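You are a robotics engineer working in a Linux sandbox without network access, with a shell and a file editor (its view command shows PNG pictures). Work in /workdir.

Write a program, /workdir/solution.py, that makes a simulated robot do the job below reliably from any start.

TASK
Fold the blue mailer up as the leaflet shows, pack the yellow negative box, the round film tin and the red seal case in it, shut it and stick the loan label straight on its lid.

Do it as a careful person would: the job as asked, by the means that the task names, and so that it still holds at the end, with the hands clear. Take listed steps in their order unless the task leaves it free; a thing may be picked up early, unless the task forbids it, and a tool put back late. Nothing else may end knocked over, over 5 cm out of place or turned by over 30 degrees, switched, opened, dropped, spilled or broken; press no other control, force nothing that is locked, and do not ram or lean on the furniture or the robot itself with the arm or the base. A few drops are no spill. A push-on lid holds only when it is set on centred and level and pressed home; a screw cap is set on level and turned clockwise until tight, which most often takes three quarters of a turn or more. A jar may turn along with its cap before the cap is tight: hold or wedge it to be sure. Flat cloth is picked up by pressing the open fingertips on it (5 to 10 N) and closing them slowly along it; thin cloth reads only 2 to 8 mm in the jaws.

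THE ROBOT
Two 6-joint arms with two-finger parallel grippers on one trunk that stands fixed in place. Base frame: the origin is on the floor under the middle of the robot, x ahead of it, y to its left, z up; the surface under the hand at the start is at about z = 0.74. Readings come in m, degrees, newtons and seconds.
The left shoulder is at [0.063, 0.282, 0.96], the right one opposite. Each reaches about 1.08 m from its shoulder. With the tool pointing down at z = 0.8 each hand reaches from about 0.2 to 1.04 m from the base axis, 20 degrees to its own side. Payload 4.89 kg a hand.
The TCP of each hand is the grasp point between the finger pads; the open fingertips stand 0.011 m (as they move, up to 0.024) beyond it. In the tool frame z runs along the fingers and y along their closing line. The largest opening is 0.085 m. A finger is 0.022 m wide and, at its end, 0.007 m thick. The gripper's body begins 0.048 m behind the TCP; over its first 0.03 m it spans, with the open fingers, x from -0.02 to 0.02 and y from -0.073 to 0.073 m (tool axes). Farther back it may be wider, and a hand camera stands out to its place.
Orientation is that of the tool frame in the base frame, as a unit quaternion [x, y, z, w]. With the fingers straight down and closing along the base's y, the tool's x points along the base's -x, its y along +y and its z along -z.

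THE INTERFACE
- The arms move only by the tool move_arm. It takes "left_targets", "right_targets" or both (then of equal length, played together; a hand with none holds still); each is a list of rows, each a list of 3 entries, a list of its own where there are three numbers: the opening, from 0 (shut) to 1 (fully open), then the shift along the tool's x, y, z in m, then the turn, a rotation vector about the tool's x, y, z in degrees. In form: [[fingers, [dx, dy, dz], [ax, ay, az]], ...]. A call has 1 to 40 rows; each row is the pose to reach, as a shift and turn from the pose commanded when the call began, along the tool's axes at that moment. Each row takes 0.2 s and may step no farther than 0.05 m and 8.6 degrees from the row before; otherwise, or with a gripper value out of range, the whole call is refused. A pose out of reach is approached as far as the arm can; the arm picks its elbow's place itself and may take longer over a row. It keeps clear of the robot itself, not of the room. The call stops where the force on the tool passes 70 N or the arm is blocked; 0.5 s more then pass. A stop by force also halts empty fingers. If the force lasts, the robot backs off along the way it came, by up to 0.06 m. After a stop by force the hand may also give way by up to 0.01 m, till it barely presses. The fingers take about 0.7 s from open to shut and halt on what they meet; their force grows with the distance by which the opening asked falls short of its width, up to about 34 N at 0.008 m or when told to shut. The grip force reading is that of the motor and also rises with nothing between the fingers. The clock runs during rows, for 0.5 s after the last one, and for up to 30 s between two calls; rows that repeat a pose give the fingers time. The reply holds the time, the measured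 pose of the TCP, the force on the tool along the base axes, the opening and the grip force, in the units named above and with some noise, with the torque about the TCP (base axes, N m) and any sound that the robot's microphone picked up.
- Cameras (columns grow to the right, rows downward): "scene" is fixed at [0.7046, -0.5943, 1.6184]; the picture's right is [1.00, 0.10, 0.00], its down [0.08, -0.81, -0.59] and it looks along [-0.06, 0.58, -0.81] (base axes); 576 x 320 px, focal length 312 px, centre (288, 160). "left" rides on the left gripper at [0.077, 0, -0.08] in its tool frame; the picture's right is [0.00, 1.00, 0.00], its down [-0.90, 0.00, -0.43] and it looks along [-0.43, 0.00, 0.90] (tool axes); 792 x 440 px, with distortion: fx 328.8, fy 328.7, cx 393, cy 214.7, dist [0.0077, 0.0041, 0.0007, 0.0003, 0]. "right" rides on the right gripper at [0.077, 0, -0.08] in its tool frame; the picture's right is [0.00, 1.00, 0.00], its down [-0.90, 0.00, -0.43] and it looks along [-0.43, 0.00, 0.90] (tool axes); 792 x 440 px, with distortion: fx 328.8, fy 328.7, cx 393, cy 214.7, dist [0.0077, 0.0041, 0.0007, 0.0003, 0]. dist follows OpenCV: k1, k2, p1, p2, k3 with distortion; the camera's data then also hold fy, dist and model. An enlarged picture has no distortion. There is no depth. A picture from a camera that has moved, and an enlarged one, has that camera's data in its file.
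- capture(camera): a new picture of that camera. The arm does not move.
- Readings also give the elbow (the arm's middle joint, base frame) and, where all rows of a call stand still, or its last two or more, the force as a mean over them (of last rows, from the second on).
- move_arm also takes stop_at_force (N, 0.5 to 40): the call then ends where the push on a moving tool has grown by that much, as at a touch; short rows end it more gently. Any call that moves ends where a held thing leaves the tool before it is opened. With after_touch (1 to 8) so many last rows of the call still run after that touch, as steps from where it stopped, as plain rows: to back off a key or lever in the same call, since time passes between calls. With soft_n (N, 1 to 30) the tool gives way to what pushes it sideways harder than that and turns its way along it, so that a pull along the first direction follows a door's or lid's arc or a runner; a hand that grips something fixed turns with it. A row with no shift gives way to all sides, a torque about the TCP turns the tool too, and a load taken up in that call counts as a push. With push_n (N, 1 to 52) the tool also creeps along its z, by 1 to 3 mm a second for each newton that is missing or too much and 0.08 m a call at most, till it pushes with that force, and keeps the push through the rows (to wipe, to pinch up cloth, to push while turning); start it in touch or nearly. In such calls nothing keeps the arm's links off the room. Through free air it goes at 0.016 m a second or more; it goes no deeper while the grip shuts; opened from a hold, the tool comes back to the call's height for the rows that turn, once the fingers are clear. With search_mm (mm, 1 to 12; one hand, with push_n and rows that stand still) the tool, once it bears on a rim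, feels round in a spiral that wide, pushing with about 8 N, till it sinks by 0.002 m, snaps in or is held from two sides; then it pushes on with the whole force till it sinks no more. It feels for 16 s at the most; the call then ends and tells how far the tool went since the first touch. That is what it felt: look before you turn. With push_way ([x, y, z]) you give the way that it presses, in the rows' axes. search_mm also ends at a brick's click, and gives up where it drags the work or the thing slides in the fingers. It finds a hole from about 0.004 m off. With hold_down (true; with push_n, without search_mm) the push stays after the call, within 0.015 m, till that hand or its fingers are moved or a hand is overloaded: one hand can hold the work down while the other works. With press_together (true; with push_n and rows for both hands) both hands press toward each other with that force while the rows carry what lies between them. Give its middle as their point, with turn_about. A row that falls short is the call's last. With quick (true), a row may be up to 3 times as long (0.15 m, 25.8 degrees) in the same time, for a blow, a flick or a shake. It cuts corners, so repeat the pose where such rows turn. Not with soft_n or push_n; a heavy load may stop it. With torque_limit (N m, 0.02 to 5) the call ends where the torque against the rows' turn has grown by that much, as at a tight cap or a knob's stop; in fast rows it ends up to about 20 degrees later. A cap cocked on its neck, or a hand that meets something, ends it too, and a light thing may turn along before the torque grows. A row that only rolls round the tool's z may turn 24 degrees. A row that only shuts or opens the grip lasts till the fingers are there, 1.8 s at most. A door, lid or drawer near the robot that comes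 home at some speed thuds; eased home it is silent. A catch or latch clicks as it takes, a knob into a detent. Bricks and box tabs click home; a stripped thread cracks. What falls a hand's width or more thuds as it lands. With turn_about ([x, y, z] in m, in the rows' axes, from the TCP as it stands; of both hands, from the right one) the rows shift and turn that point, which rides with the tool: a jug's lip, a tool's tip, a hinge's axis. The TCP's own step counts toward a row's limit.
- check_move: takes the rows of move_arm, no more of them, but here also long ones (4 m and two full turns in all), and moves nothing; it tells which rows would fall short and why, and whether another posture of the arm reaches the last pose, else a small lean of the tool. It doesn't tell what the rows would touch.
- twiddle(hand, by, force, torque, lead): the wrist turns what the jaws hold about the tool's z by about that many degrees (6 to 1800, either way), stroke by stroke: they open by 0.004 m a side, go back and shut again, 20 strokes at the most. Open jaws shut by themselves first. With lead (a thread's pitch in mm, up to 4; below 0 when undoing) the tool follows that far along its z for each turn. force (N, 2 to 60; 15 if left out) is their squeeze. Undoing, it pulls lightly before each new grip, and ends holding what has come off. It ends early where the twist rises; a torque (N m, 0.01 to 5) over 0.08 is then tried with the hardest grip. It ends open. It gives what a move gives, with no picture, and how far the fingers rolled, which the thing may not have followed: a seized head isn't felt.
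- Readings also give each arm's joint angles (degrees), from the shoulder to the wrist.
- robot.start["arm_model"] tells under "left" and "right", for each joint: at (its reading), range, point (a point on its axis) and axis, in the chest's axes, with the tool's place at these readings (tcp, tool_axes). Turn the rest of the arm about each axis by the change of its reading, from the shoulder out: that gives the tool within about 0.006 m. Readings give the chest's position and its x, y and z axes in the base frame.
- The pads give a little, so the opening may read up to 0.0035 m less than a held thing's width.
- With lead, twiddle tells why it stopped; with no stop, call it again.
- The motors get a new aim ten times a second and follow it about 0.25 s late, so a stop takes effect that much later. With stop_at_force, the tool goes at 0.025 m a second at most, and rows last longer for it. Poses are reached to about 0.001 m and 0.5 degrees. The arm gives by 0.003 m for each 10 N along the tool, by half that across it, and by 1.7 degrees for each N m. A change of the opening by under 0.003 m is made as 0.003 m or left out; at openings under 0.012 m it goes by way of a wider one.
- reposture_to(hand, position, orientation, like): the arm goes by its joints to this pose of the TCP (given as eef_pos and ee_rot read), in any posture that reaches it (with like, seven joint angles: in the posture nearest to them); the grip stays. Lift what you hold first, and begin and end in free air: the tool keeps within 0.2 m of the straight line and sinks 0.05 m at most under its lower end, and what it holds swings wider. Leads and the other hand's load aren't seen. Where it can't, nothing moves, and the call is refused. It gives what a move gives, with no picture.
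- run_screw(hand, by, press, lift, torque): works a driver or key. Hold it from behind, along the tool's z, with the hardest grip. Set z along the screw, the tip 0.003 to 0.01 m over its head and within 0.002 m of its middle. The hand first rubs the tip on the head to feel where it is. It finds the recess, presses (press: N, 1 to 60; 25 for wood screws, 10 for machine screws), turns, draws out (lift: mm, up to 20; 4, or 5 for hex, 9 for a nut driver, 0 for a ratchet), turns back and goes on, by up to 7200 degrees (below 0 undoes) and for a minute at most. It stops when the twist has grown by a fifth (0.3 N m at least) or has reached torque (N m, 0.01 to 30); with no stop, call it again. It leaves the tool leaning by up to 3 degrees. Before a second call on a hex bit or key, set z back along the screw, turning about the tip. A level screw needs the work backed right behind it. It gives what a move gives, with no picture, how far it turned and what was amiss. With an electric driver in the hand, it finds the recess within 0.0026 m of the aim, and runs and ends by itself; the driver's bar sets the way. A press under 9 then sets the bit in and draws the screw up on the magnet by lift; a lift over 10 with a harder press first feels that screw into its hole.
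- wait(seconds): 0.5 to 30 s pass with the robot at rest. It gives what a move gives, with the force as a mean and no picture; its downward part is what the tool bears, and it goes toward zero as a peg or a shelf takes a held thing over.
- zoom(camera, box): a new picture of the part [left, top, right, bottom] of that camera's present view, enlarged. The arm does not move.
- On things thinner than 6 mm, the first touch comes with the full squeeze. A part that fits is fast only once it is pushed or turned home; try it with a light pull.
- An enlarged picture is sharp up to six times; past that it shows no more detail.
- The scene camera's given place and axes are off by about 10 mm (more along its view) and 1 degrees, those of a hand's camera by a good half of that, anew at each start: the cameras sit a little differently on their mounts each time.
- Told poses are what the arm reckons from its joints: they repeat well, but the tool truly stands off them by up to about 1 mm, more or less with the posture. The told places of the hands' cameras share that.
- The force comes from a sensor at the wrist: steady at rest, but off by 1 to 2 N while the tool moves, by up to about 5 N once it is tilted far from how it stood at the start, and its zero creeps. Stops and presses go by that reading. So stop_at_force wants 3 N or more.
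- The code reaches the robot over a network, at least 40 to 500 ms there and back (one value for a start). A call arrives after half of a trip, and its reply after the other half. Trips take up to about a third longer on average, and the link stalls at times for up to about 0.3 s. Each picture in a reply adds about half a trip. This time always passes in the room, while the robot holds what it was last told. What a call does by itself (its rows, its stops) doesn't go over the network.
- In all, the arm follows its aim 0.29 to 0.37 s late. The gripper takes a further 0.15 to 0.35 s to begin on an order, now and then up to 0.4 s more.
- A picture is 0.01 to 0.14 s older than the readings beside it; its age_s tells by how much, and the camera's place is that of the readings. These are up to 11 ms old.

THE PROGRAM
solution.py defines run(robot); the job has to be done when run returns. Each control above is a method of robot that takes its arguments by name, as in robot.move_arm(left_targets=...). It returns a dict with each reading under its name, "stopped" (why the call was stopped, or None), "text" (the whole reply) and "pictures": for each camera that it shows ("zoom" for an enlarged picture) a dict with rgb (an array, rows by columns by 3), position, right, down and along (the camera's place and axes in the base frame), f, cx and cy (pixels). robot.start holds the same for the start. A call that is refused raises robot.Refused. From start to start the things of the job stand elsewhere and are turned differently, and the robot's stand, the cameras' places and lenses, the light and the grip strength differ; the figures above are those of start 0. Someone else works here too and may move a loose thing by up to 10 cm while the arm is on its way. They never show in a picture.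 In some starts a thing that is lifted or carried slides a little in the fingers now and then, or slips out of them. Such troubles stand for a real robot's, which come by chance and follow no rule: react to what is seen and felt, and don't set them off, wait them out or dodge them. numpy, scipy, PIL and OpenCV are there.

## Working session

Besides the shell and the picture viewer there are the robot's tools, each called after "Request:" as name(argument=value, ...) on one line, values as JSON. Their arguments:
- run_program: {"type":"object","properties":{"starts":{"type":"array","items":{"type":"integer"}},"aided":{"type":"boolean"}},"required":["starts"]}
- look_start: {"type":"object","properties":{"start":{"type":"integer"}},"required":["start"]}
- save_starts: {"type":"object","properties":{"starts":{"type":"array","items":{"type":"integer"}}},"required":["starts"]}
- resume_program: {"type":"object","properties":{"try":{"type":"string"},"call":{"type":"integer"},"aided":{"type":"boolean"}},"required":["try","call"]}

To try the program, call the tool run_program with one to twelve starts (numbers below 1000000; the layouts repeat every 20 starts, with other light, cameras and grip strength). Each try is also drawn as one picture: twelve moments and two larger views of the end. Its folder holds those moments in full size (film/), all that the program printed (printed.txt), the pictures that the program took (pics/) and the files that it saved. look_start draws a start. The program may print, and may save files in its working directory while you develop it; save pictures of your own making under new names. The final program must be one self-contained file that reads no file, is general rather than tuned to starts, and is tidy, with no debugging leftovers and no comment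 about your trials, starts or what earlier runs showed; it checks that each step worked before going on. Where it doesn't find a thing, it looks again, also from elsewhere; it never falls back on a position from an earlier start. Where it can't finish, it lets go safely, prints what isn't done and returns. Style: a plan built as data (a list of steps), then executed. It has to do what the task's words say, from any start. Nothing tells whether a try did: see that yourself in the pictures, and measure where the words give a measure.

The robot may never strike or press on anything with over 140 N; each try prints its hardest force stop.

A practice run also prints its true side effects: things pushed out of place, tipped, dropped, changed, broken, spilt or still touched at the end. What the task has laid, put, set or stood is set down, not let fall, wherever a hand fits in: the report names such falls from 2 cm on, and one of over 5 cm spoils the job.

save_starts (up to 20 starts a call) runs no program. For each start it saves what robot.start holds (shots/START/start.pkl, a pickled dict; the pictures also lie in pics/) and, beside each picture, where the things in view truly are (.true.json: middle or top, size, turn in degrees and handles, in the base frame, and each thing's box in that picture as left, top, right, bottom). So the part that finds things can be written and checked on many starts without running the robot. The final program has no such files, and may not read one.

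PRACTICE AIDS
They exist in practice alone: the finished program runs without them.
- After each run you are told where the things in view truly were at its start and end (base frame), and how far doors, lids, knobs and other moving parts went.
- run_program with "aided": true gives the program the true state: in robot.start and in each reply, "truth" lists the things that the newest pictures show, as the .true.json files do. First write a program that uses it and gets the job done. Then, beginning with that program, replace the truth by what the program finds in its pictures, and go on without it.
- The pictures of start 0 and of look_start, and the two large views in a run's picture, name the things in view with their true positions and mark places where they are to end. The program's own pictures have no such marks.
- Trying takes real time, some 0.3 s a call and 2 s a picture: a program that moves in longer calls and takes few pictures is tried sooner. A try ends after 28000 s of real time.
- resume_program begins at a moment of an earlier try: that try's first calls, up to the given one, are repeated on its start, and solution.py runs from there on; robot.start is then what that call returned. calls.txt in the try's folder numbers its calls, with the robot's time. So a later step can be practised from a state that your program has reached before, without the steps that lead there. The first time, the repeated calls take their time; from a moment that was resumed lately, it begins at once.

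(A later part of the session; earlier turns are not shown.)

View /workdir/view/scenes0.png

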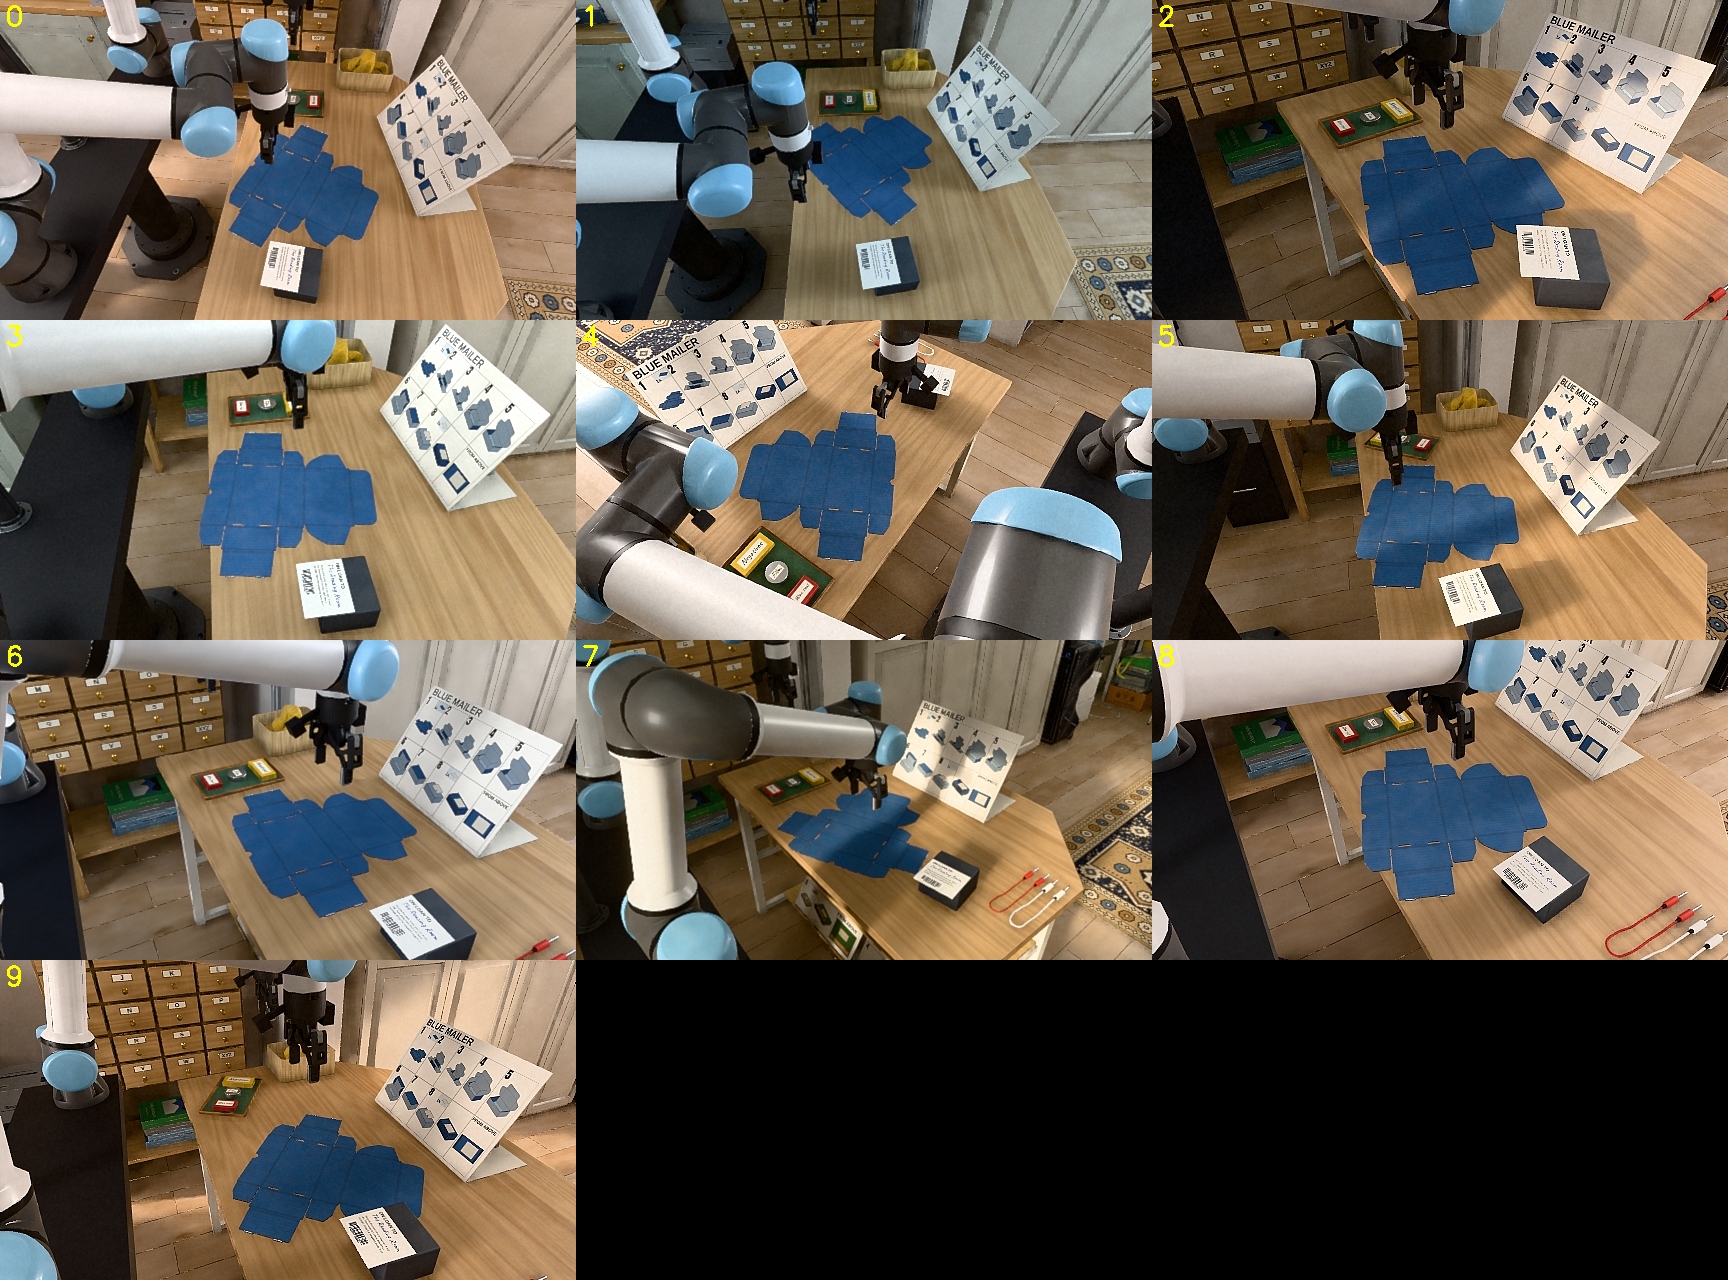

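View /workdir/view/scenes1.png

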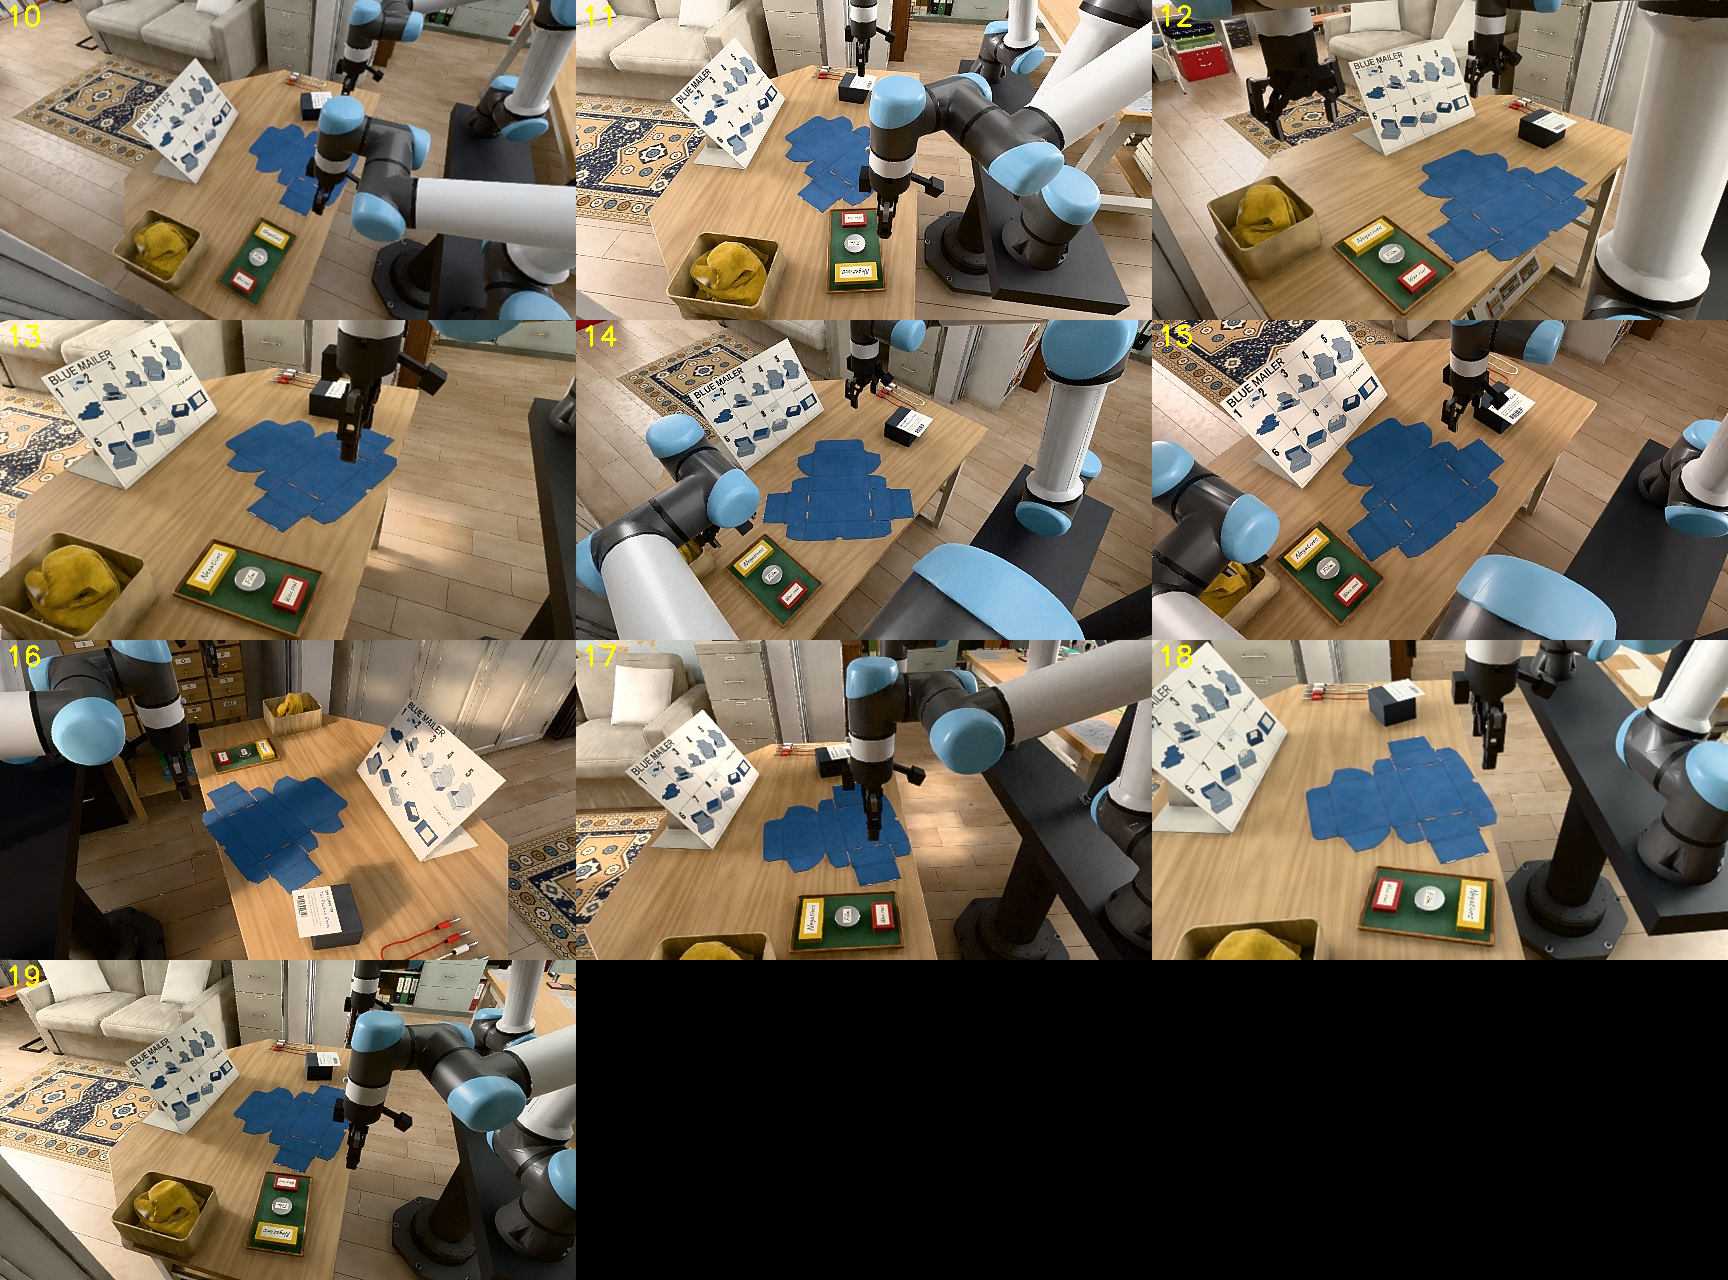

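```bash
cd /workdir; python3 - <<'E'
import json,pickle,numpy as np
names=set()
for i in range(20):
    T={}
    for c in ['scene','right','left']:
        for t in json.load(open(f'shots/{i}/pics/000_{c}.true.json'))['things']: T[t['name']]=t
    names|=set(T)
    s=pickle.load(open(f'shots/{i}/start.pkl','rb'))
    print(i,'L',s['left_eef_pos'],'R',s['right_eef_pos'],'chest',s['chest position'])
    for n in ['blue mailer','yellow negative box','round film tin','red seal case','loan label','pine loan tray']:
        if n in T: print('    ',n,T[n]['centre'],T[n]['size'],T[n]['yaw'],T[n]['foot_top_z'])
print(names)
E
```

```text
0 L [0.6222, 0.2975, 1.0567] R [0.6085, -0.1303, 1.0273] chest [-0.0001, -0.0001, 0.9599]
     blue mailer [0.624, -0.036, 0.741] [0.216, 0.123, 0.003] -112.0 [0.74, 0.743]
     yellow negative box [0.538, 0.319, 0.753] [0.105, 0.048, 0.017] 92.0 [0.745, 0.762]
     round film tin [0.619, 0.321, 0.753] [0.056, 0.056, 0.017] 92.0 [0.745, 0.762]
     red seal case [0.7, 0.323, 0.753] [0.07, 0.046, 0.016] 92.0 [0.745, 0.761]
     loan label [0.66, -0.345, 0.815] [0.114, 0.092, 0.0] -94.0 [0.814, 0.816]
     pine loan tray [0.618, 0.321, 0.745] [0.15, 0.25, 0.011] 92.0 [0.74, 0.751]
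1 L [0.5781, 0.4697, 1.0338] R [0.5725, -0.1636, 0.9922] chest [0.0, 0.0001, 0.9599]
     blue mailer [0.696, 0.064, 0.741] [0.216, 0.123, 0.003] -53.0 [0.74, 0.743]
     yellow negative box [0.77, 0.395, 0.753] [0.105, 0.048, 0.017] -90.0 [0.745, 0.762]
     round film tin [0.689, 0.395, 0.753] [0.056, 0.056, 0.017] -90.0 [0.745, 0.762]
     red seal case [0.608, 0.395, 0.753] [0.07, 0.046, 0.016] -90.0 [0.745, 0.761]
     loan label [0.739, -0.297, 0.815] [0.114, 0.092, 0.0] -84.0 [0.814, 0.816]
     pine loan tray [0.69, 0.395, 0.745] [0.15, 0.25, 0.011] -90.0 [0.74, 0.751]
2 L [0.5695, 0.1981, 1.0193] R [0.5352, -0.1696, 1.0069] chest [-0.0001, 0.0, 0.9599]
     blue mailer [0.551, -0.099, 0.741] [0.216, 0.123, 0.003] -109.0 [0.74, 0.743]
     yellow negative box [0.67, 0.245, 0.753] [0.105, 0.048, 0.017] -90.0 [0.745, 0.762]
     round film tin [0.589, 0.245, 0.753] [0.056, 0.056, 0.017] -90.0 [0.745, 0.762]
     red seal case [0.508, 0.245, 0.753] [0.07, 0.046, 0.016] -90.0 [0.745, 0.761]
     loan label [0.625, -0.392, 0.815] [0.114, 0.092, 0.0] -126.0 [0.814, 0.816]
     pine loan tray [0.59, 0.245, 0.745] [0.15, 0.25, 0.011] -90.0 [0.74, 0.751]
3 L [0.5937, 0.4646, 0.9822] R [0.5611, -0.0161, 1.0337] chest [-0.0001, -0.0001, 0.9601]
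     blue mailer [0.468, 0.039, 0.741] [0.216, 0.123, 0.003] -101.0 [0.74, 0.743]
     yellow negative box [0.62, 0.395, 0.753] [0.105, 0.048, 0.017] -90.0 [0.745, 0.762]
     round film tin [0.539, 0.395, 0.753] [0.056, 0.056, 0.017] -90.0 [0.745, 0.762]
     red seal case [0.458, 0.395, 0.753] [0.07, 0.046, 0.016] -90.0 [0.745, 0.761]
     loan label [0.574, -0.287, 0.815] [0.114, 0.092, 0.0] -91.0 [0.814, 0.816]
     pine loan tray [0.54, 0.395, 0.745] [0.15, 0.25, 0.011] -90.0 [0.74, 0.751]
4 L [0.6644, 0.4017, 1.057] R [0.5542, -0.0838, 1.0046] chest [-0.0001, -0.0001, 0.96]
     blue mailer [0.612, 0.018, 0.741] [0.216, 0.123, 0.003] -60.0 [0.74, 0.743]
     yellow negative box [0.67, 0.345, 0.753] [0.105, 0.048, 0.017] -90.0 [0.745, 0.762]
     round film tin [0.589, 0.345, 0.753] [0.056, 0.056, 0.017] -90.0 [0.745, 0.762]
     red seal case [0.508, 0.345, 0.753] [0.07, 0.046, 0.016] -90.0 [0.745, 0.761]
     loan label [0.579, -0.391, 0.815] [0.114, 0.092, 0.0] -71.0 [0.814, 0.816]
     pine loan tray [0.59, 0.345, 0.745] [0.15, 0.25, 0.011] -90.0 [0.74, 0.751]
5 L [0.6173, 0.4443, 1.0345] R [0.6319, -0.1184, 1.004] chest [-0.0001, -0.0001, 0.96]
     blue mailer [0.672, 0.007, 0.741] [0.216, 0.123, 0.003] -107.0 [0.74, 0.743]
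     yellow negative box [0.653, 0.436, 0.753] [0.105, 0.048, 0.017] 54.0 [0.745, 0.762]
     round film tin [0.719, 0.388, 0.753] [0.056, 0.056, 0.017] 54.0 [0.745, 0.762]
     red seal case [0.784, 0.341, 0.753] [0.07, 0.046, 0.016] 54.0 [0.745, 0.761]
     loan label [0.737, -0.332, 0.815] [0.114, 0.092, 0.0] -88.0 [0.814, 0.816]
     pine loan tray [0.718, 0.389, 0.745] [0.15, 0.25, 0.011] 54.0 [0.74, 0.751]
6 L [0.5768, 0.3115, 1.038] R [0.6603, -0.181, 1.0064] chest [0.0, 0.0, 0.9599]
     blue mailer [0.654, -0.052, 0.741] [0.216, 0.123, 0.003] -94.0 [0.74, 0.743]
     yellow negative box [0.72, 0.295, 0.753] [0.105, 0.048, 0.017] -90.0 [0.745, 0.762]
     round film tin [0.639, 0.295, 0.753] [0.056, 0.056, 0.017] -90.0 [0.745, 0.762]
     red seal case [0.558, 0.295, 0.753] [0.07, 0.046, 0.016] -90.0 [0.745, 0.761]
     loan label [0.679, -0.428, 0.815] [0.114, 0.092, 0.0] -93.0 [0.814, 0.816]
     pine loan tray [0.64, 0.295, 0.745] [0.15, 0.25, 0.011] -90.0 [0.74, 0.751]
7 L [0.6159, 0.2527, 1.0846] R [0.5772, -0.2162, 0.9817] chest [0.0001, 0.0, 0.96]
     blue mailer [0.617, -0.091, 0.741] [0.216, 0.123, 0.003] -64.0 [0.74, 0.743]
     yellow negative box [0.72, 0.295, 0.753] [0.105, 0.048, 0.017] -90.0 [0.745, 0.762]
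     round film tin [0.639, 0.295, 0.753] [0.056, 0.056, 0.017] -90.0 [0.745, 0.762]
     red seal case [0.558, 0.295, 0.753] [0.07, 0.046, 0.016] -90.0 [0.745, 0.761]
     loan label [0.655, -0.434, 0.815] [0.114, 0.092, 0.0] -78.0 [0.814, 0.816]
     pine loan tray [0.64, 0.295, 0.745] [0.15, 0.25, 0.011] -90.0 [0.74, 0.751]
8 L [0.5467, 0.313, 0.979] R [0.5424, -0.1416, 1.0301] chest [-0.0002, -0.0001, 0.96]
     blue mailer [0.539, -0.015, 0.741] [0.216, 0.123, 0.003] -111.0 [0.74, 0.743]
     yellow negative box [0.67, 0.345, 0.753] [0.105, 0.048, 0.017] -90.0 [0.745, 0.762]
     round film tin [0.589, 0.345, 0.753] [0.056, 0.056, 0.017] -90.0 [0.745, 0.762]
     red seal case [0.508, 0.345, 0.753] [0.07, 0.046, 0.016] -90.0 [0.745, 0.761]
     loan label [0.619, -0.337, 0.815] [0.114, 0.092, 0.0] -83.0 [0.814, 0.816]
     pine loan tray [0.59, 0.345, 0.745] [0.15, 0.25, 0.011] -90.0 [0.74, 0.751]
9 L [0.6407, 0.3643, 1.0035] R [0.5437, -0.1363, 1.0484] chest [-0.0002, -0.0001, 0.96]
     blue mailer [0.568, -0.066, 0.741] [0.216, 0.123, 0.003] -131.0 [0.74, 0.743]
     yellow negative box [0.547, 0.42, 0.753] [0.105, 0.048, 0.017] -31.0 [0.745, 0.762]
     round film tin [0.505, 0.35, 0.753] [0.056, 0.056, 0.017] -31.0 [0.745, 0.762]
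     red seal case [0.464, 0.281, 0.753] [0.07, 0.046, 0.016] -31.0 [0.745, 0.761]
     loan label [0.582, -0.382, 0.815] [0.114, 0.092, 0.0] -94.0 [0.814, 0.816]
     pine loan tray [0.506, 0.351, 0.745] [0.15, 0.25, 0.011] -31.0 [0.74, 0.751]
10 L [0.5259, 0.31, 1.0047] R [0.5887, -0.1099, 1.0123] chest [0.0, 0.0002, 0.96]
     blue mailer [0.623, 0.006, 0.741] [0.216, 0.123, 0.003] -96.0 [0.74, 0.743]
     yellow negative box [0.664, 0.367, 0.753] [0.105, 0.048, 0.017] 175.0 [0.745, 0.762]
     round film tin [0.671, 0.448, 0.753] [0.056, 0.056, 0.017] 175.0 [0.745, 0.762]
     red seal case [0.678, 0.529, 0.753] [0.07, 0.046, 0.016] 175.0 [0.745, 0.761]
     loan label [0.73, -0.295, 0.815] [0.114, 0.092, 0.0] -63.0 [0.814, 0.816]
11 L [0.4389, 0.5183, 0.9891] R [0.5601, -0.0198, 1.0212] chest [0.0001, 0.0, 0.96]
     blue mailer [0.552, 0.132, 0.741] [0.216, 0.123, 0.003] -122.0 [0.74, 0.743]
     yellow negative box [0.502, 0.542, 0.753] [0.105, 0.048, 0.017] 11.0 [0.745, 0.762]
     round film tin [0.516, 0.462, 0.753] [0.056, 0.056, 0.017] 11.0 [0.745, 0.762]
     red seal case [0.531, 0.382, 0.753] [0.07, 0.046, 0.016] 11.0 [0.745, 0.761]
     loan label [0.592, -0.265, 0.815] [0.114, 0.092, 0.0] -97.0 [0.814, 0.816]
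     pine loan tray [0.516, 0.463, 0.745] [0.15, 0.25, 0.011] 11.0 [0.74, 0.751]
12 L [0.6047, 0.4425, 1.0843] R [0.642, -0.0772, 0.9868] chest [0.0001, 0.0, 0.96]
     blue mailer [0.455, 0.009, 0.741] [0.216, 0.123, 0.003] -98.0 [0.74, 0.743]
     yellow negative box [0.62, 0.345, 0.753] [0.105, 0.048, 0.017] -90.0 [0.745, 0.762]
     round film tin [0.539, 0.345, 0.753] [0.056, 0.056, 0.017] -90.0 [0.745, 0.762]
     red seal case [0.458, 0.345, 0.753] [0.07, 0.046, 0.016] -90.0 [0.745, 0.761]
     loan label [0.564, -0.357, 0.815] [0.114, 0.092, 0.0] -93.0 [0.814, 0.816]
13 L [0.5318, 0.2817, 1.0696] R [0.5436, -0.1368, 1.0666] chest [0.0, 0.0, 0.96]
     blue mailer [0.656, -0.049, 0.741] [0.216, 0.123, 0.003] -110.0 [0.74, 0.743]
     yellow negative box [0.77, 0.345, 0.753] [0.105, 0.048, 0.017] -90.0 [0.745, 0.762]
     round film tin [0.689, 0.345, 0.753] [0.056, 0.056, 0.017] -90.0 [0.745, 0.762]
     red seal case [0.608, 0.345, 0.753] [0.07, 0.046, 0.016] -90.0 [0.745, 0.761]
     loan label [0.704, -0.366, 0.815] [0.114, 0.092, 0.0] -89.0 [0.814, 0.816]
     pine loan tray [0.69, 0.345, 0.745] [0.15, 0.25, 0.011] -90.0 [0.74, 0.751]
14 L [0.5723, 0.2575, 0.9996] R [0.6436, -0.2782, 0.9989] chest [-0.0, -0.0001, 0.96]
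     blue mailer [0.561, -0.051, 0.741] [0.216, 0.123, 0.003] -138.0 [0.74, 0.743]
     yellow negative box [0.62, 0.245, 0.753] [0.105, 0.048, 0.017] -90.0 [0.745, 0.762]
     round film tin [0.539, 0.245, 0.753] [0.056, 0.056, 0.017] -90.0 [0.745, 0.762]
     red seal case [0.458, 0.245, 0.753] [0.07, 0.046, 0.016] -90.0 [0.745, 0.761]
     loan label [0.555, -0.467, 0.815] [0.114, 0.092, 0.0] -84.0 [0.814, 0.816]
     pine loan tray [0.54, 0.245, 0.745] [0.15, 0.25, 0.011] -90.0 [0.74, 0.751]
15 L [0.6599, 0.3637, 0.9905] R [0.5397, -0.1525, 0.995] chest [-0.0001, -0.0, 0.9601]
     blue mailer [0.566, -0.048, 0.741] [0.216, 0.123, 0.003] -102.0 [0.74, 0.743]
     yellow negative box [0.708, 0.273, 0.753] [0.105, 0.048, 0.017] -92.0 [0.745, 0.762]
     round film tin [0.627, 0.276, 0.753] [0.056, 0.056, 0.017] -92.0 [0.745, 0.762]
     red seal case [0.546, 0.279, 0.753] [0.07, 0.046, 0.016] -92.0 [0.745, 0.761]
     loan label [0.536, -0.405, 0.815] [0.114, 0.092, 0.0] -94.0 [0.814, 0.816]
     pine loan tray [0.628, 0.276, 0.745] [0.15, 0.25, 0.011] -92.0 [0.74, 0.751]
16 L [0.6813, 0.3151, 1.0612] R [0.5128, -0.2259, 1.0687] chest [-0.0001, -0.0, 0.96]
     blue mailer [0.681, -0.129, 0.741] [0.216, 0.123, 0.003] -74.0 [0.74, 0.743]
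     yellow negative box [0.82, 0.245, 0.753] [0.105, 0.048, 0.017] -90.0 [0.745, 0.762]
     round film tin [0.739, 0.245, 0.753] [0.056, 0.056, 0.017] -90.0 [0.745, 0.762]
     red seal case [0.658, 0.245, 0.753] [0.07, 0.046, 0.016] -90.0 [0.745, 0.761]
     loan label [0.72, -0.472, 0.815] [0.114, 0.092, 0.0] -103.0 [0.814, 0.816]
     pine loan tray [0.74, 0.245, 0.745] [0.15, 0.25, 0.011] -90.0 [0.74, 0.751]
17 L [0.6281, 0.2995, 1.0047] R [0.5441, -0.1364, 1.019] chest [0.0001, 0.0001, 0.96]
     blue mailer [0.647, 0.0, 0.741] [0.216, 0.123, 0.003] -79.0 [0.74, 0.743]
     yellow negative box [0.77, 0.345, 0.753] [0.105, 0.048, 0.017] -90.0 [0.745, 0.762]
     round film tin [0.689, 0.345, 0.753] [0.056, 0.056, 0.017] -90.0 [0.745, 0.762]
     red seal case [0.608, 0.345, 0.753] [0.07, 0.046, 0.016] -90.0 [0.745, 0.761]
     loan label [0.711, -0.365, 0.815] [0.114, 0.092, 0.0] -76.0 [0.814, 0.816]
     pine loan tray [0.69, 0.345, 0.745] [0.15, 0.25, 0.011] -90.0 [0.74, 0.751]
18 L [0.4637, 0.3786, 1.0526] R [0.5602, -0.0132, 1.0652] chest [-0.0002, 0.0, 0.9604]
     blue mailer [0.524, 0.107, 0.741] [0.216, 0.123, 0.003] -77.0 [0.74, 0.743]
     yellow negative box [0.477, 0.469, 0.753] [0.105, 0.048, 0.017] 77.0 [0.745, 0.762]
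     round film tin [0.556, 0.451, 0.753] [0.056, 0.056, 0.017] 77.0 [0.745, 0.762]
     red seal case [0.635, 0.432, 0.753] [0.07, 0.046, 0.016] 77.0 [0.745, 0.761]
     loan label [0.574, -0.291, 0.815] [0.114, 0.092, 0.0] -65.0 [0.814, 0.816]
     pine loan tray [0.555, 0.451, 0.745] [0.15, 0.25, 0.011] 77.0 [0.74, 0.751]
19 L [0.5071, 0.4589, 1.0034] R [0.5585, -0.0452, 1.0307] chest [-0.0, 0.0, 0.9599]
     blue mailer [0.661, 0.099, 0.741] [0.216, 0.123, 0.003] -98.0 [0.74, 0.743]
     yellow negative box [0.659, 0.569, 0.753] [0.105, 0.048, 0.017] 7.0 [0.745, 0.762]
     round film tin [0.669, 0.489, 0.753] [0.056, 0.056, 0.017] 7.0 [0.745, 0.762]
     red seal case [0.679, 0.408, 0.753] [0.07, 0.046, 0.016] 7.0 [0.745, 0.761]
     loan label [0.674, -0.244, 0.815] [0.114, 0.092, 0.0] -74.0 [0.814, 0.816]
     pine loan tray [0.669, 0.49, 0.745] [0.15, 0.25, 0.011] 7.0 [0.74, 0.751]
{'blue mailer left back ear', 'blue mailer right front ear', 'small yellow t-shirt', 'blue mailer lid', 'label feeder', 'blue mailer left inner wall', 'pine loan tray', 'blue mailer right wall top', 'small linen hamper', 'blue mailer right inner wall', 'blue mailer back wall', 'blue mailer front wall', 'blue mailer right lid wing', 'red seal case', 'blue mailer tuck flap', 'blue mailer right outer wall', 'yellow negative box', 'loan label', 'blue mailer', 'blue mailer inside', 'round film tin', 'blue mailer left outer wall', 'blue mailer left wall top', 'blue mailer left front ear', 'blue mailer left lid wing', 'blue mailer right back ear'}
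```

```bash
cd /workdir; cat > dev/lib0.py <<'E'
import json, math, pickle
import numpy as np
import cv2
from scipy.spatial.transform import Rotation as Rot, Slerp

DOWN = np.array([[-1., 0, 0], [0, 1, 0], [0, 0, -1]])
def Rz(d): return Rot.from_euler('z', d, degrees=True).as_matrix()
def Ry(d): return Rot.from_euler('y', d, degrees=True).as_matrix()
def Rx(d): return Rot.from_euler('x', d, degrees=True).as_matrix()

class Rig:
    def __init__(s, robot):
        s.robot = robot; s.last = robot.start
        s.cmd = {h: [np.array(robot.start[h+'_eef_pos']), Rot.from_quat(robot.start[h+'_ee_rot']).as_matrix(), min(1.0, robot.start[h+'_width']/0.085)] for h in ('left', 'right')}
    def go(s, step=0.04, ang=7.5, **kw):
        tg = {h: kw.pop(h) for h in ('left', 'right') if h in kw}
        n = 1
        for h, (p, R, g) in tg.items():
            p0, R0, _ = s.cmd[h]
            n = max(n, math.ceil(np.linalg.norm(np.array(p)-p0)/step), math.ceil(np.degrees(Rot.from_matrix(R0.T@R).magnitude())/ang))
        args = {}
        for h, (p, R, g) in tg.items():
            p0, R0, _ = s.cmd[h]
            d = R0.T@(np.array(p)-p0); rv = Rot.from_matrix(R0.T@R).as_rotvec(degrees=True)
            args[h+'_targets'] = [[float(g), (d*k/n).tolist(), (rv*k/n).tolist()] for k in range(1, n+1)]
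        r = s.robot.move_arm(**args, **kw); s.last = r
        for h, (p, R, g) in tg.items():
            s.cmd[h] = [np.array(p), R, g]
            if r['stopped']:
                s.cmd[h] = [np.array(r[h+'_eef_pos']), Rot.from_quat(r[h+'_ee_rot']).as_matrix(), g]
        return r
E
cat dev/lib0.py - > solution.py <<'E'
def run(robot):
    rig = Rig(robot)
    print(json.dumps(robot.start.get('truth')))
    r = rig.go(right=([0.72, -0.05, 1.02], Ry(-25)@DOWN, 1))
    print(r['text']); print(r.keys()); print(r['pictures'].keys())
    r = robot.capture(camera='right'); print(r['text'])
    for box in ([150,0,650,280],):
        r = robot.zoom(camera='right', box=box)
        print(r['text']); print({k:v for k,v in r['pictures']['zoom'].items() if k!='rgb'})
    r = robot.zoom(camera='scene', box=[370,45,520,220])
    r = rig.go(right=([0.70, -0.05, 1.15], Ry(25)@DOWN, 1))
    r = robot.capture(camera='right')
    print(json.dumps(r.get('truth')))
    r = robot.zoom(camera='scene', box=[240,230,340,310])
    r = robot.capture(camera='scene')
    print(json.dumps(r.get('truth')))
E
```

```text
(no output)
```

Request:
run_program(starts=[0], aided=true)

```text
start 0: the program ran to its end; ended at 7 s after 8 calls; force stops 0; side effects: none; picture: runs/002_start0/film.png
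truly, at the start (base frame, m): blue mailer middle [0.624, -0.036, 0.741], turned -112.0 degrees; yellow negative box middle [0.538, 0.319, 0.753], turned 92.0 degrees; blue mailer inside top [0.628, -0.037, 0.743], turned -112.0 degrees; round film tin middle [0.619, 0.321, 0.753], turned 92.0 degrees; red seal case middle [0.7, 0.323, 0.753], turned 92.0 degrees; loan label middle [0.66, -0.345, 0.815], turned -94.0 degrees; blue mailer right outer wall middle [0.572, -0.166, 0.741], turned to 0.0 degrees (shut 90.0, open 0.0); blue mailer right back ear middle [0.66, -0.193, 0.741], turned to 0.0 degrees (shut 90.0, open 0.0); blue mailer right wall top middle [0.559, -0.198, 0.741], turned to 0.0 degrees (shut 90.0, open 0.0); blue mailer right inner wall middle [0.547, -0.23, 0.741], turned to 0.0 degrees (shut 90.0, open 0.0); blue mailer back wall middle [0.711, -0.07, 0.741], turned to -0.0 degrees (shut 90.0, open 0.0); blue mailer right front ear middle [0.49, -0.124, 0.741], turned to -0.0 degrees (shut 90.0, open 0.0); pine loan tray middle [0.618, 0.321, 0.745], turned 92.0 degrees; blue mailer front wall middle [0.538, -0.001, 0.741], turned to 0.0 degrees (shut 90.0, open 0.0); blue mailer right lid wing middle [0.752, -0.216, 0.741], turned to 0.0 degrees (shut 90.0, open 0.0); blue mailer lid middle [0.796, -0.104, 0.741], turned to 0.0 degrees (shut 90.0, open 0.0)
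truly, at the end (base frame, m): blue mailer middle [0.624, -0.036, 0.741], turned -112.0 degrees; yellow negative box middle [0.538, 0.319, 0.753], turned 92.0 degrees; blue mailer inside top [0.628, -0.037, 0.743], turned -112.0 degrees; round film tin middle [0.619, 0.321, 0.753], turned 92.0 degrees; red seal case middle [0.7, 0.323, 0.753], turned 92.0 degrees; loan label middle [0.66, -0.345, 0.815], turned -94.0 degrees; pine loan tray middle [0.618, 0.321, 0.745], turned 92.0 degrees; blue mailer left inner wall middle [0.702, 0.159, 0.741], turned to 0.0 degrees (shut 90.0, open 0.0); blue mailer left front ear middle [0.588, 0.121, 0.741], turned to -0.0 degrees (shut 90.0, open 0.0); blue mailer left wall top middle [0.689, 0.127, 0.741], turned to 0.0 degrees (shut 90.0, open 0.0); blue mailer left outer wall middle [0.676, 0.094, 0.741], turned to -0.0 degrees (shut 90.0, open 0.0); blue mailer back wall middle [0.711, -0.07, 0.741], turned to -0.0 degrees (shut 90.0, open 0.0); blue mailer lid middle [0.796, -0.104, 0.741], turned to 0.0 degrees (shut 90.0, open 0.0); blue mailer left back ear middle [0.759, 0.053, 0.741], turned to 0.0 degrees (shut 90.0, open 0.0); blue mailer right back ear middle [0.66, -0.193, 0.741], turned to 0.0 degrees (shut 90.0, open 0.0); blue mailer left lid wing middle [0.841, 0.007, 0.741], turned to 0.0 degrees (shut 90.0, open 0.0)
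truly, parts that move: blue mailer right outer wall turns from 90 (shut) to 0 (open) degrees: 0 at the start, 0 to 0 on the way, 0 at the end; blue mailer right back ear turns from 90 (shut) to 0 (open) degrees: 0 at the start, 0 to 0 on the way, 0 at the end; blue mailer right wall top turns from 90 (shut) to 0 (open) degrees: 0 at the start, 0 to 0 on the way, 0 at the end; blue mailer right inner wall turns from 90 (shut) to 0 (open) degrees: 0 at the start, 0 to 0 on the way, 0 at the end; blue mailer back wall turns from 90 (shut) to 0 (open) degrees: -0 at the start, -0 to -0 on the way, -0 at the end; blue mailer right front ear turns from 90 (shut) to 0 (open) degrees: -0 at the start, -0 to -0 on the way, -0 at the end; blue mailer front wall turns from 90 (shut) to 0 (open) degrees: 0 at the start, 0 to 0 on the way, 0 at the end; blue mailer right lid wing turns from 90 (shut) to 0 (open) degrees: 0 at the start, 0 to 0 on the way, 0 at the end
628, -0.037, 0.743], "size": [0.172, 0.096], "yaw": -112.0}, {"name": "round film tin", "centre": [0.619, 0.321, 0.753], "size": [0.056, 0.056, 0.017], "yaw": 92.0, "tilt": 0, "foot_top_z": [0.745, 0.762]}, {"name": "red seal case", "centre": [0.7, 0.323, 0.753], "size": [0.07, 0.046, 0.016], "yaw": 92.0, "tilt": 0, "foot_top_z": [0.745, 0.761]}, {"name": "loan label", "centre": [0.66, -0.345, 0.815], "size": [0.114, 0.092, 0.0], "yaw": -94.0, "tilt": 0, "foot_top_z": [0.814, 0.816]}, {"name": "pine loan tray", "centre": [0.618, 0.321, 0.745], "size": [0.15, 0.25, 0.011], "yaw": 92.0, "tilt": 0, "foot_top_z": [0.74, 0.751]}, {"name": "blue mailer left inner wall", "centre": [0.702, 0.159, 0.741], "handles": [[0.711, 0.18, 0.741]], "moves": "turns", "axis": [0.93, -0.37, 0.0], "pivot": [0.691, 0.13, 0.741], "now": 0.0,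 "shut_open": [90.0, 0.0]}, {"name": "blue mailer left front ear", "centre": [0.588, 0.121, 0.741], "handles": [[0.6, 0.14, 0.741]], "moves": "turns", "axis": [0.93, -0.37, 0.0], "pivot": [0.576, 0.097, 0.741], "now": -0.0, "shut_open": [90.0, 0.0]}, {"name": "blue mailer left wall top", "centre": [0.689, 0.127, 0.741], "moves": "turns", "axis": [0.93, -0.37, 0.0], "pivot": [0.688, 0.123, 0.741], "now": 0.0, "shut_open": [90.0, 0.0]}, {"name": "blue mailer left outer wall", "centre": [0.676, 0.094, 0.741], "moves": "turns", "axis": [0.93, -0.37, 0.0], "pivot": [0.665, 0.065, 0.741], "now": -0.0, "shut_open": [90.0, 0.0]}, {"name": "blue mailer back wall", "centre": [0.711, -0.07, 0.741], "moves": "turns", "axis": [-0.37, -0.93, 0.0], "pivot": [0.681, -0.058, 0.741], "now": -0.0, "shut_open": [90.0, 0.0]}, {"name": "blue mailer lid", "centre": [0.796, -0.104, 0.741], "moves": "turns", "axis": [-0.37, -0.93, 0.0], "pivot": [0.74, -0.082, 0.741], "now": 0.0, "shut_open": [90.0, 0.0]}, {"name": "blue mailer left back ear", "centre": [0.759, 0.053, 0.741], "handles": [[0.763, 0.075, 0.741]], "moves": "turns", "axis": [0.93, -0.37, 0.0], "pivot": [0.75, 0.027, 0.741], "now": 0.0, "shut_open": [90.0, 0.0]}, {"name": "blue mailer right back ear", "centre": [0.66, -0.193, 0.741], "handles": [[0.648, -0.212, 0.741]], "moves": "turns", "axis": [-0.93, 0.37, 0.0], "pivot": [0.672, -0.168, 0.741], "now": 0.0, "shut_open": [90.0, 0.0]}, {"name": "blue mailer left lid wing", "centre": [0.841, 0.007, 0.741], "handles": [[0.862, 0.023, 0.741]], "moves": "turns", "axis": [0.93, -0.37, 0.0], "pivot": [0.83, -0.014, 0.741], "now": 0.0, "shut_open": [90.0, 0.0]}]
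```

```bash
cd /workdir; ls -R runs/002_start0; cat runs/002_start0/calls.txt; cut -c1-600 runs/002_start0/printed.txt
```

```text
runs/002_start0:
calls.txt
film
film.png
pics
printed.txt
solution.py

runs/002_start0/film:
00_0s.png
01_0s.png
02_5s.png
03_5s.png
04_5s.png
05_5s.png
06_6s.png
07_6s.png
08_6s.png
09_6s.png
10_7s.png
11_7s.png

runs/002_start0/pics:
000_left.json
000_left.png
000_right.json
000_right.png
000_scene.json
000_scene.png
002_right.json
002_right.png
003_zoom.json
003_zoom.png
004_zoom.json
004_zoom.png
007_right.json
007_right.png
008_zoom.json
008_zoom.png
009_scene.json
009_scene.png
1 1.7 s move_arm
2 2.0 s capture
3 2.4 s zoom
4 2.9 s zoom
5 5.3 s move_arm
6 5.7 s capture
7 6.1 s zoom
8 6.5 s capture
[{"name": "blue mailer", "centre": [0.624, -0.036, 0.741], "size": [0.216, 0.123, 0.003], "yaw": -112.0, "tilt": 0, "foot_top_z": [0.74, 0.743]}, {"name": "yellow negative box", "centre": [0.538, 0.319, 0.753], "size": [0.105, 0.048, 0.017], "yaw": 92.0, "tilt": 0, "foot_top_z": [0.745, 0.762]}, {"name": "blue mailer inside", "top": [0.628, -0.037, 0.743], "size": [0.172, 0.096], "yaw": -112.0}, {"name": "round film tin", "centre": [0.619, 0.321, 0.753], "size": [0.056, 0.056, 0.017], "yaw": 92.0, "tilt": 0, "foot_top_z": [0.745, 0.762]}, {"name": "red seal case", "centre": [0.7, 0.323, 0.753]
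clock: 1.7
left_eef_pos: [0.6221, 0.2975, 1.0568]
left_ee_rot: [0.0, 1.0, 0.0, 0.001]
left_wrist_force: [0.0, 0.1, 0.2]
left_moment: [-0.01, 0.0, -0.01]
left_width: 0.0853
left_grasp_force: 0.1
left_joint angles: [-1.2, 10.2, 0.0, 91.5, 101.8, 90.0, -1.2]
left_elbow: [0.1359, 0.4148, 1.3782]
right_eef_pos: [0.7197, -0.0496, 1.02]
right_ee_rot: [0.001, 0.977, 0.001, 0.213]
right_wrist_force: [-0.5, -0.6, 0.0]
right_moment: [0.07, -0.03, 0.07]
right_width: 0.0853
right_grasp_force: 0.1
right_joint angles: [22.0, 27.7, 0.0, 82.5, 133.2, 98.9, 20.3]
right_elbow: [0.2399, -0.3402, 1.3361]
right joints allow a turn about the tool's z of: [150.0, -190.0]
chest position: [-0.0001, -0.0001, 0.9599]
chest axes: [[1.0, 0.0, 0.0], [0.0, 1.0, 0.0], [0.0, 0.0, 1.0]]
dict_keys(['stopped', 'text', 'clock', 'left_eef_pos', 'left_ee_rot', 'left_wrist_force', 'left_moment', 'left_width', 'left_grasp_force', 'left_joint angles', 'left_elbow', 'right_eef_pos', 'right_ee_rot', 'right_wrist_force', 'right_moment', 'right_width', 'right_grasp_force', 'right_joint angles', 'right_elbow', "right joints allow a turn about the tool's z of", 'chest position', 'chest axes', 'truth', 'pictures'])
dict_keys([])
taken
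1.58 times; it has an f, cx and cy of its own
{'position': array([ 0.6164, -0.0497,  1.0602]), 'right': array([0.0017, 1.    , 0.0018]), 'down': array([ 0.6399, -0.0024,  0.7685]), 'along': array([ 7.685e-01, -2.000e-04, -6.399e-01]), 'f': 518.6, 'cx': 385.4, 'cy': 337.7, 'age_s': 0.025}
[{"name": "blue mailer", "centre": [0.624, -0.036, 0.741], "size": [0.216, 0.123, 0.003], "yaw": -112.0, "tilt": 0, "foot_top_z": [0.74, 0.743]}, {"name": "yellow negative box", "centre": [0.538, 0.319, 0.753], "size": [0.105, 0.048, 0.017], "yaw": 92.0, "tilt": 0, "foot_top_z": [0.745, 0.762]}, {"name": "blue mailer inside", "top": [0.628, -0.037, 0.743], "size": [0.172, 0.096], "yaw": -112.0}, {"name": "round film tin", "centre": [0.619, 0.321, 0.753], "size": [0.056, 0.056, 0.017], "yaw": 92.0, "tilt": 0, "foot_top_z": [0.745, 0.762]}, {"name": "red seal case", "centre": [0.7, 0.323, 0.753]
[{"name": "blue mailer", "centre": [0.624, -0.036, 0.741], "size": [0.216, 0.123, 0.003], "yaw": -112.0, "tilt": 0, "foot_top_z": [0.74, 0.743]}, {"name": "yellow negative box", "centre": [0.538, 0.319, 0.753], "size": [0.105, 0.048, 0.017], "yaw": 92.0, "tilt": 0, "foot_top_z": [0.745, 0.762]}, {"name": "blue mailer inside", "top": [0.628, -0.037, 0.743], "size": [0.172, 0.096], "yaw": -112.0}, {"name": "round film tin", "centre": [0.619, 0.321, 0.753], "size": [0.056, 0.056, 0.017], "yaw": 92.0, "tilt": 0, "foot_top_z": [0.745, 0.762]}, {"name": "red seal case", "centre": [0.7, 0.323, 0.753]
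```

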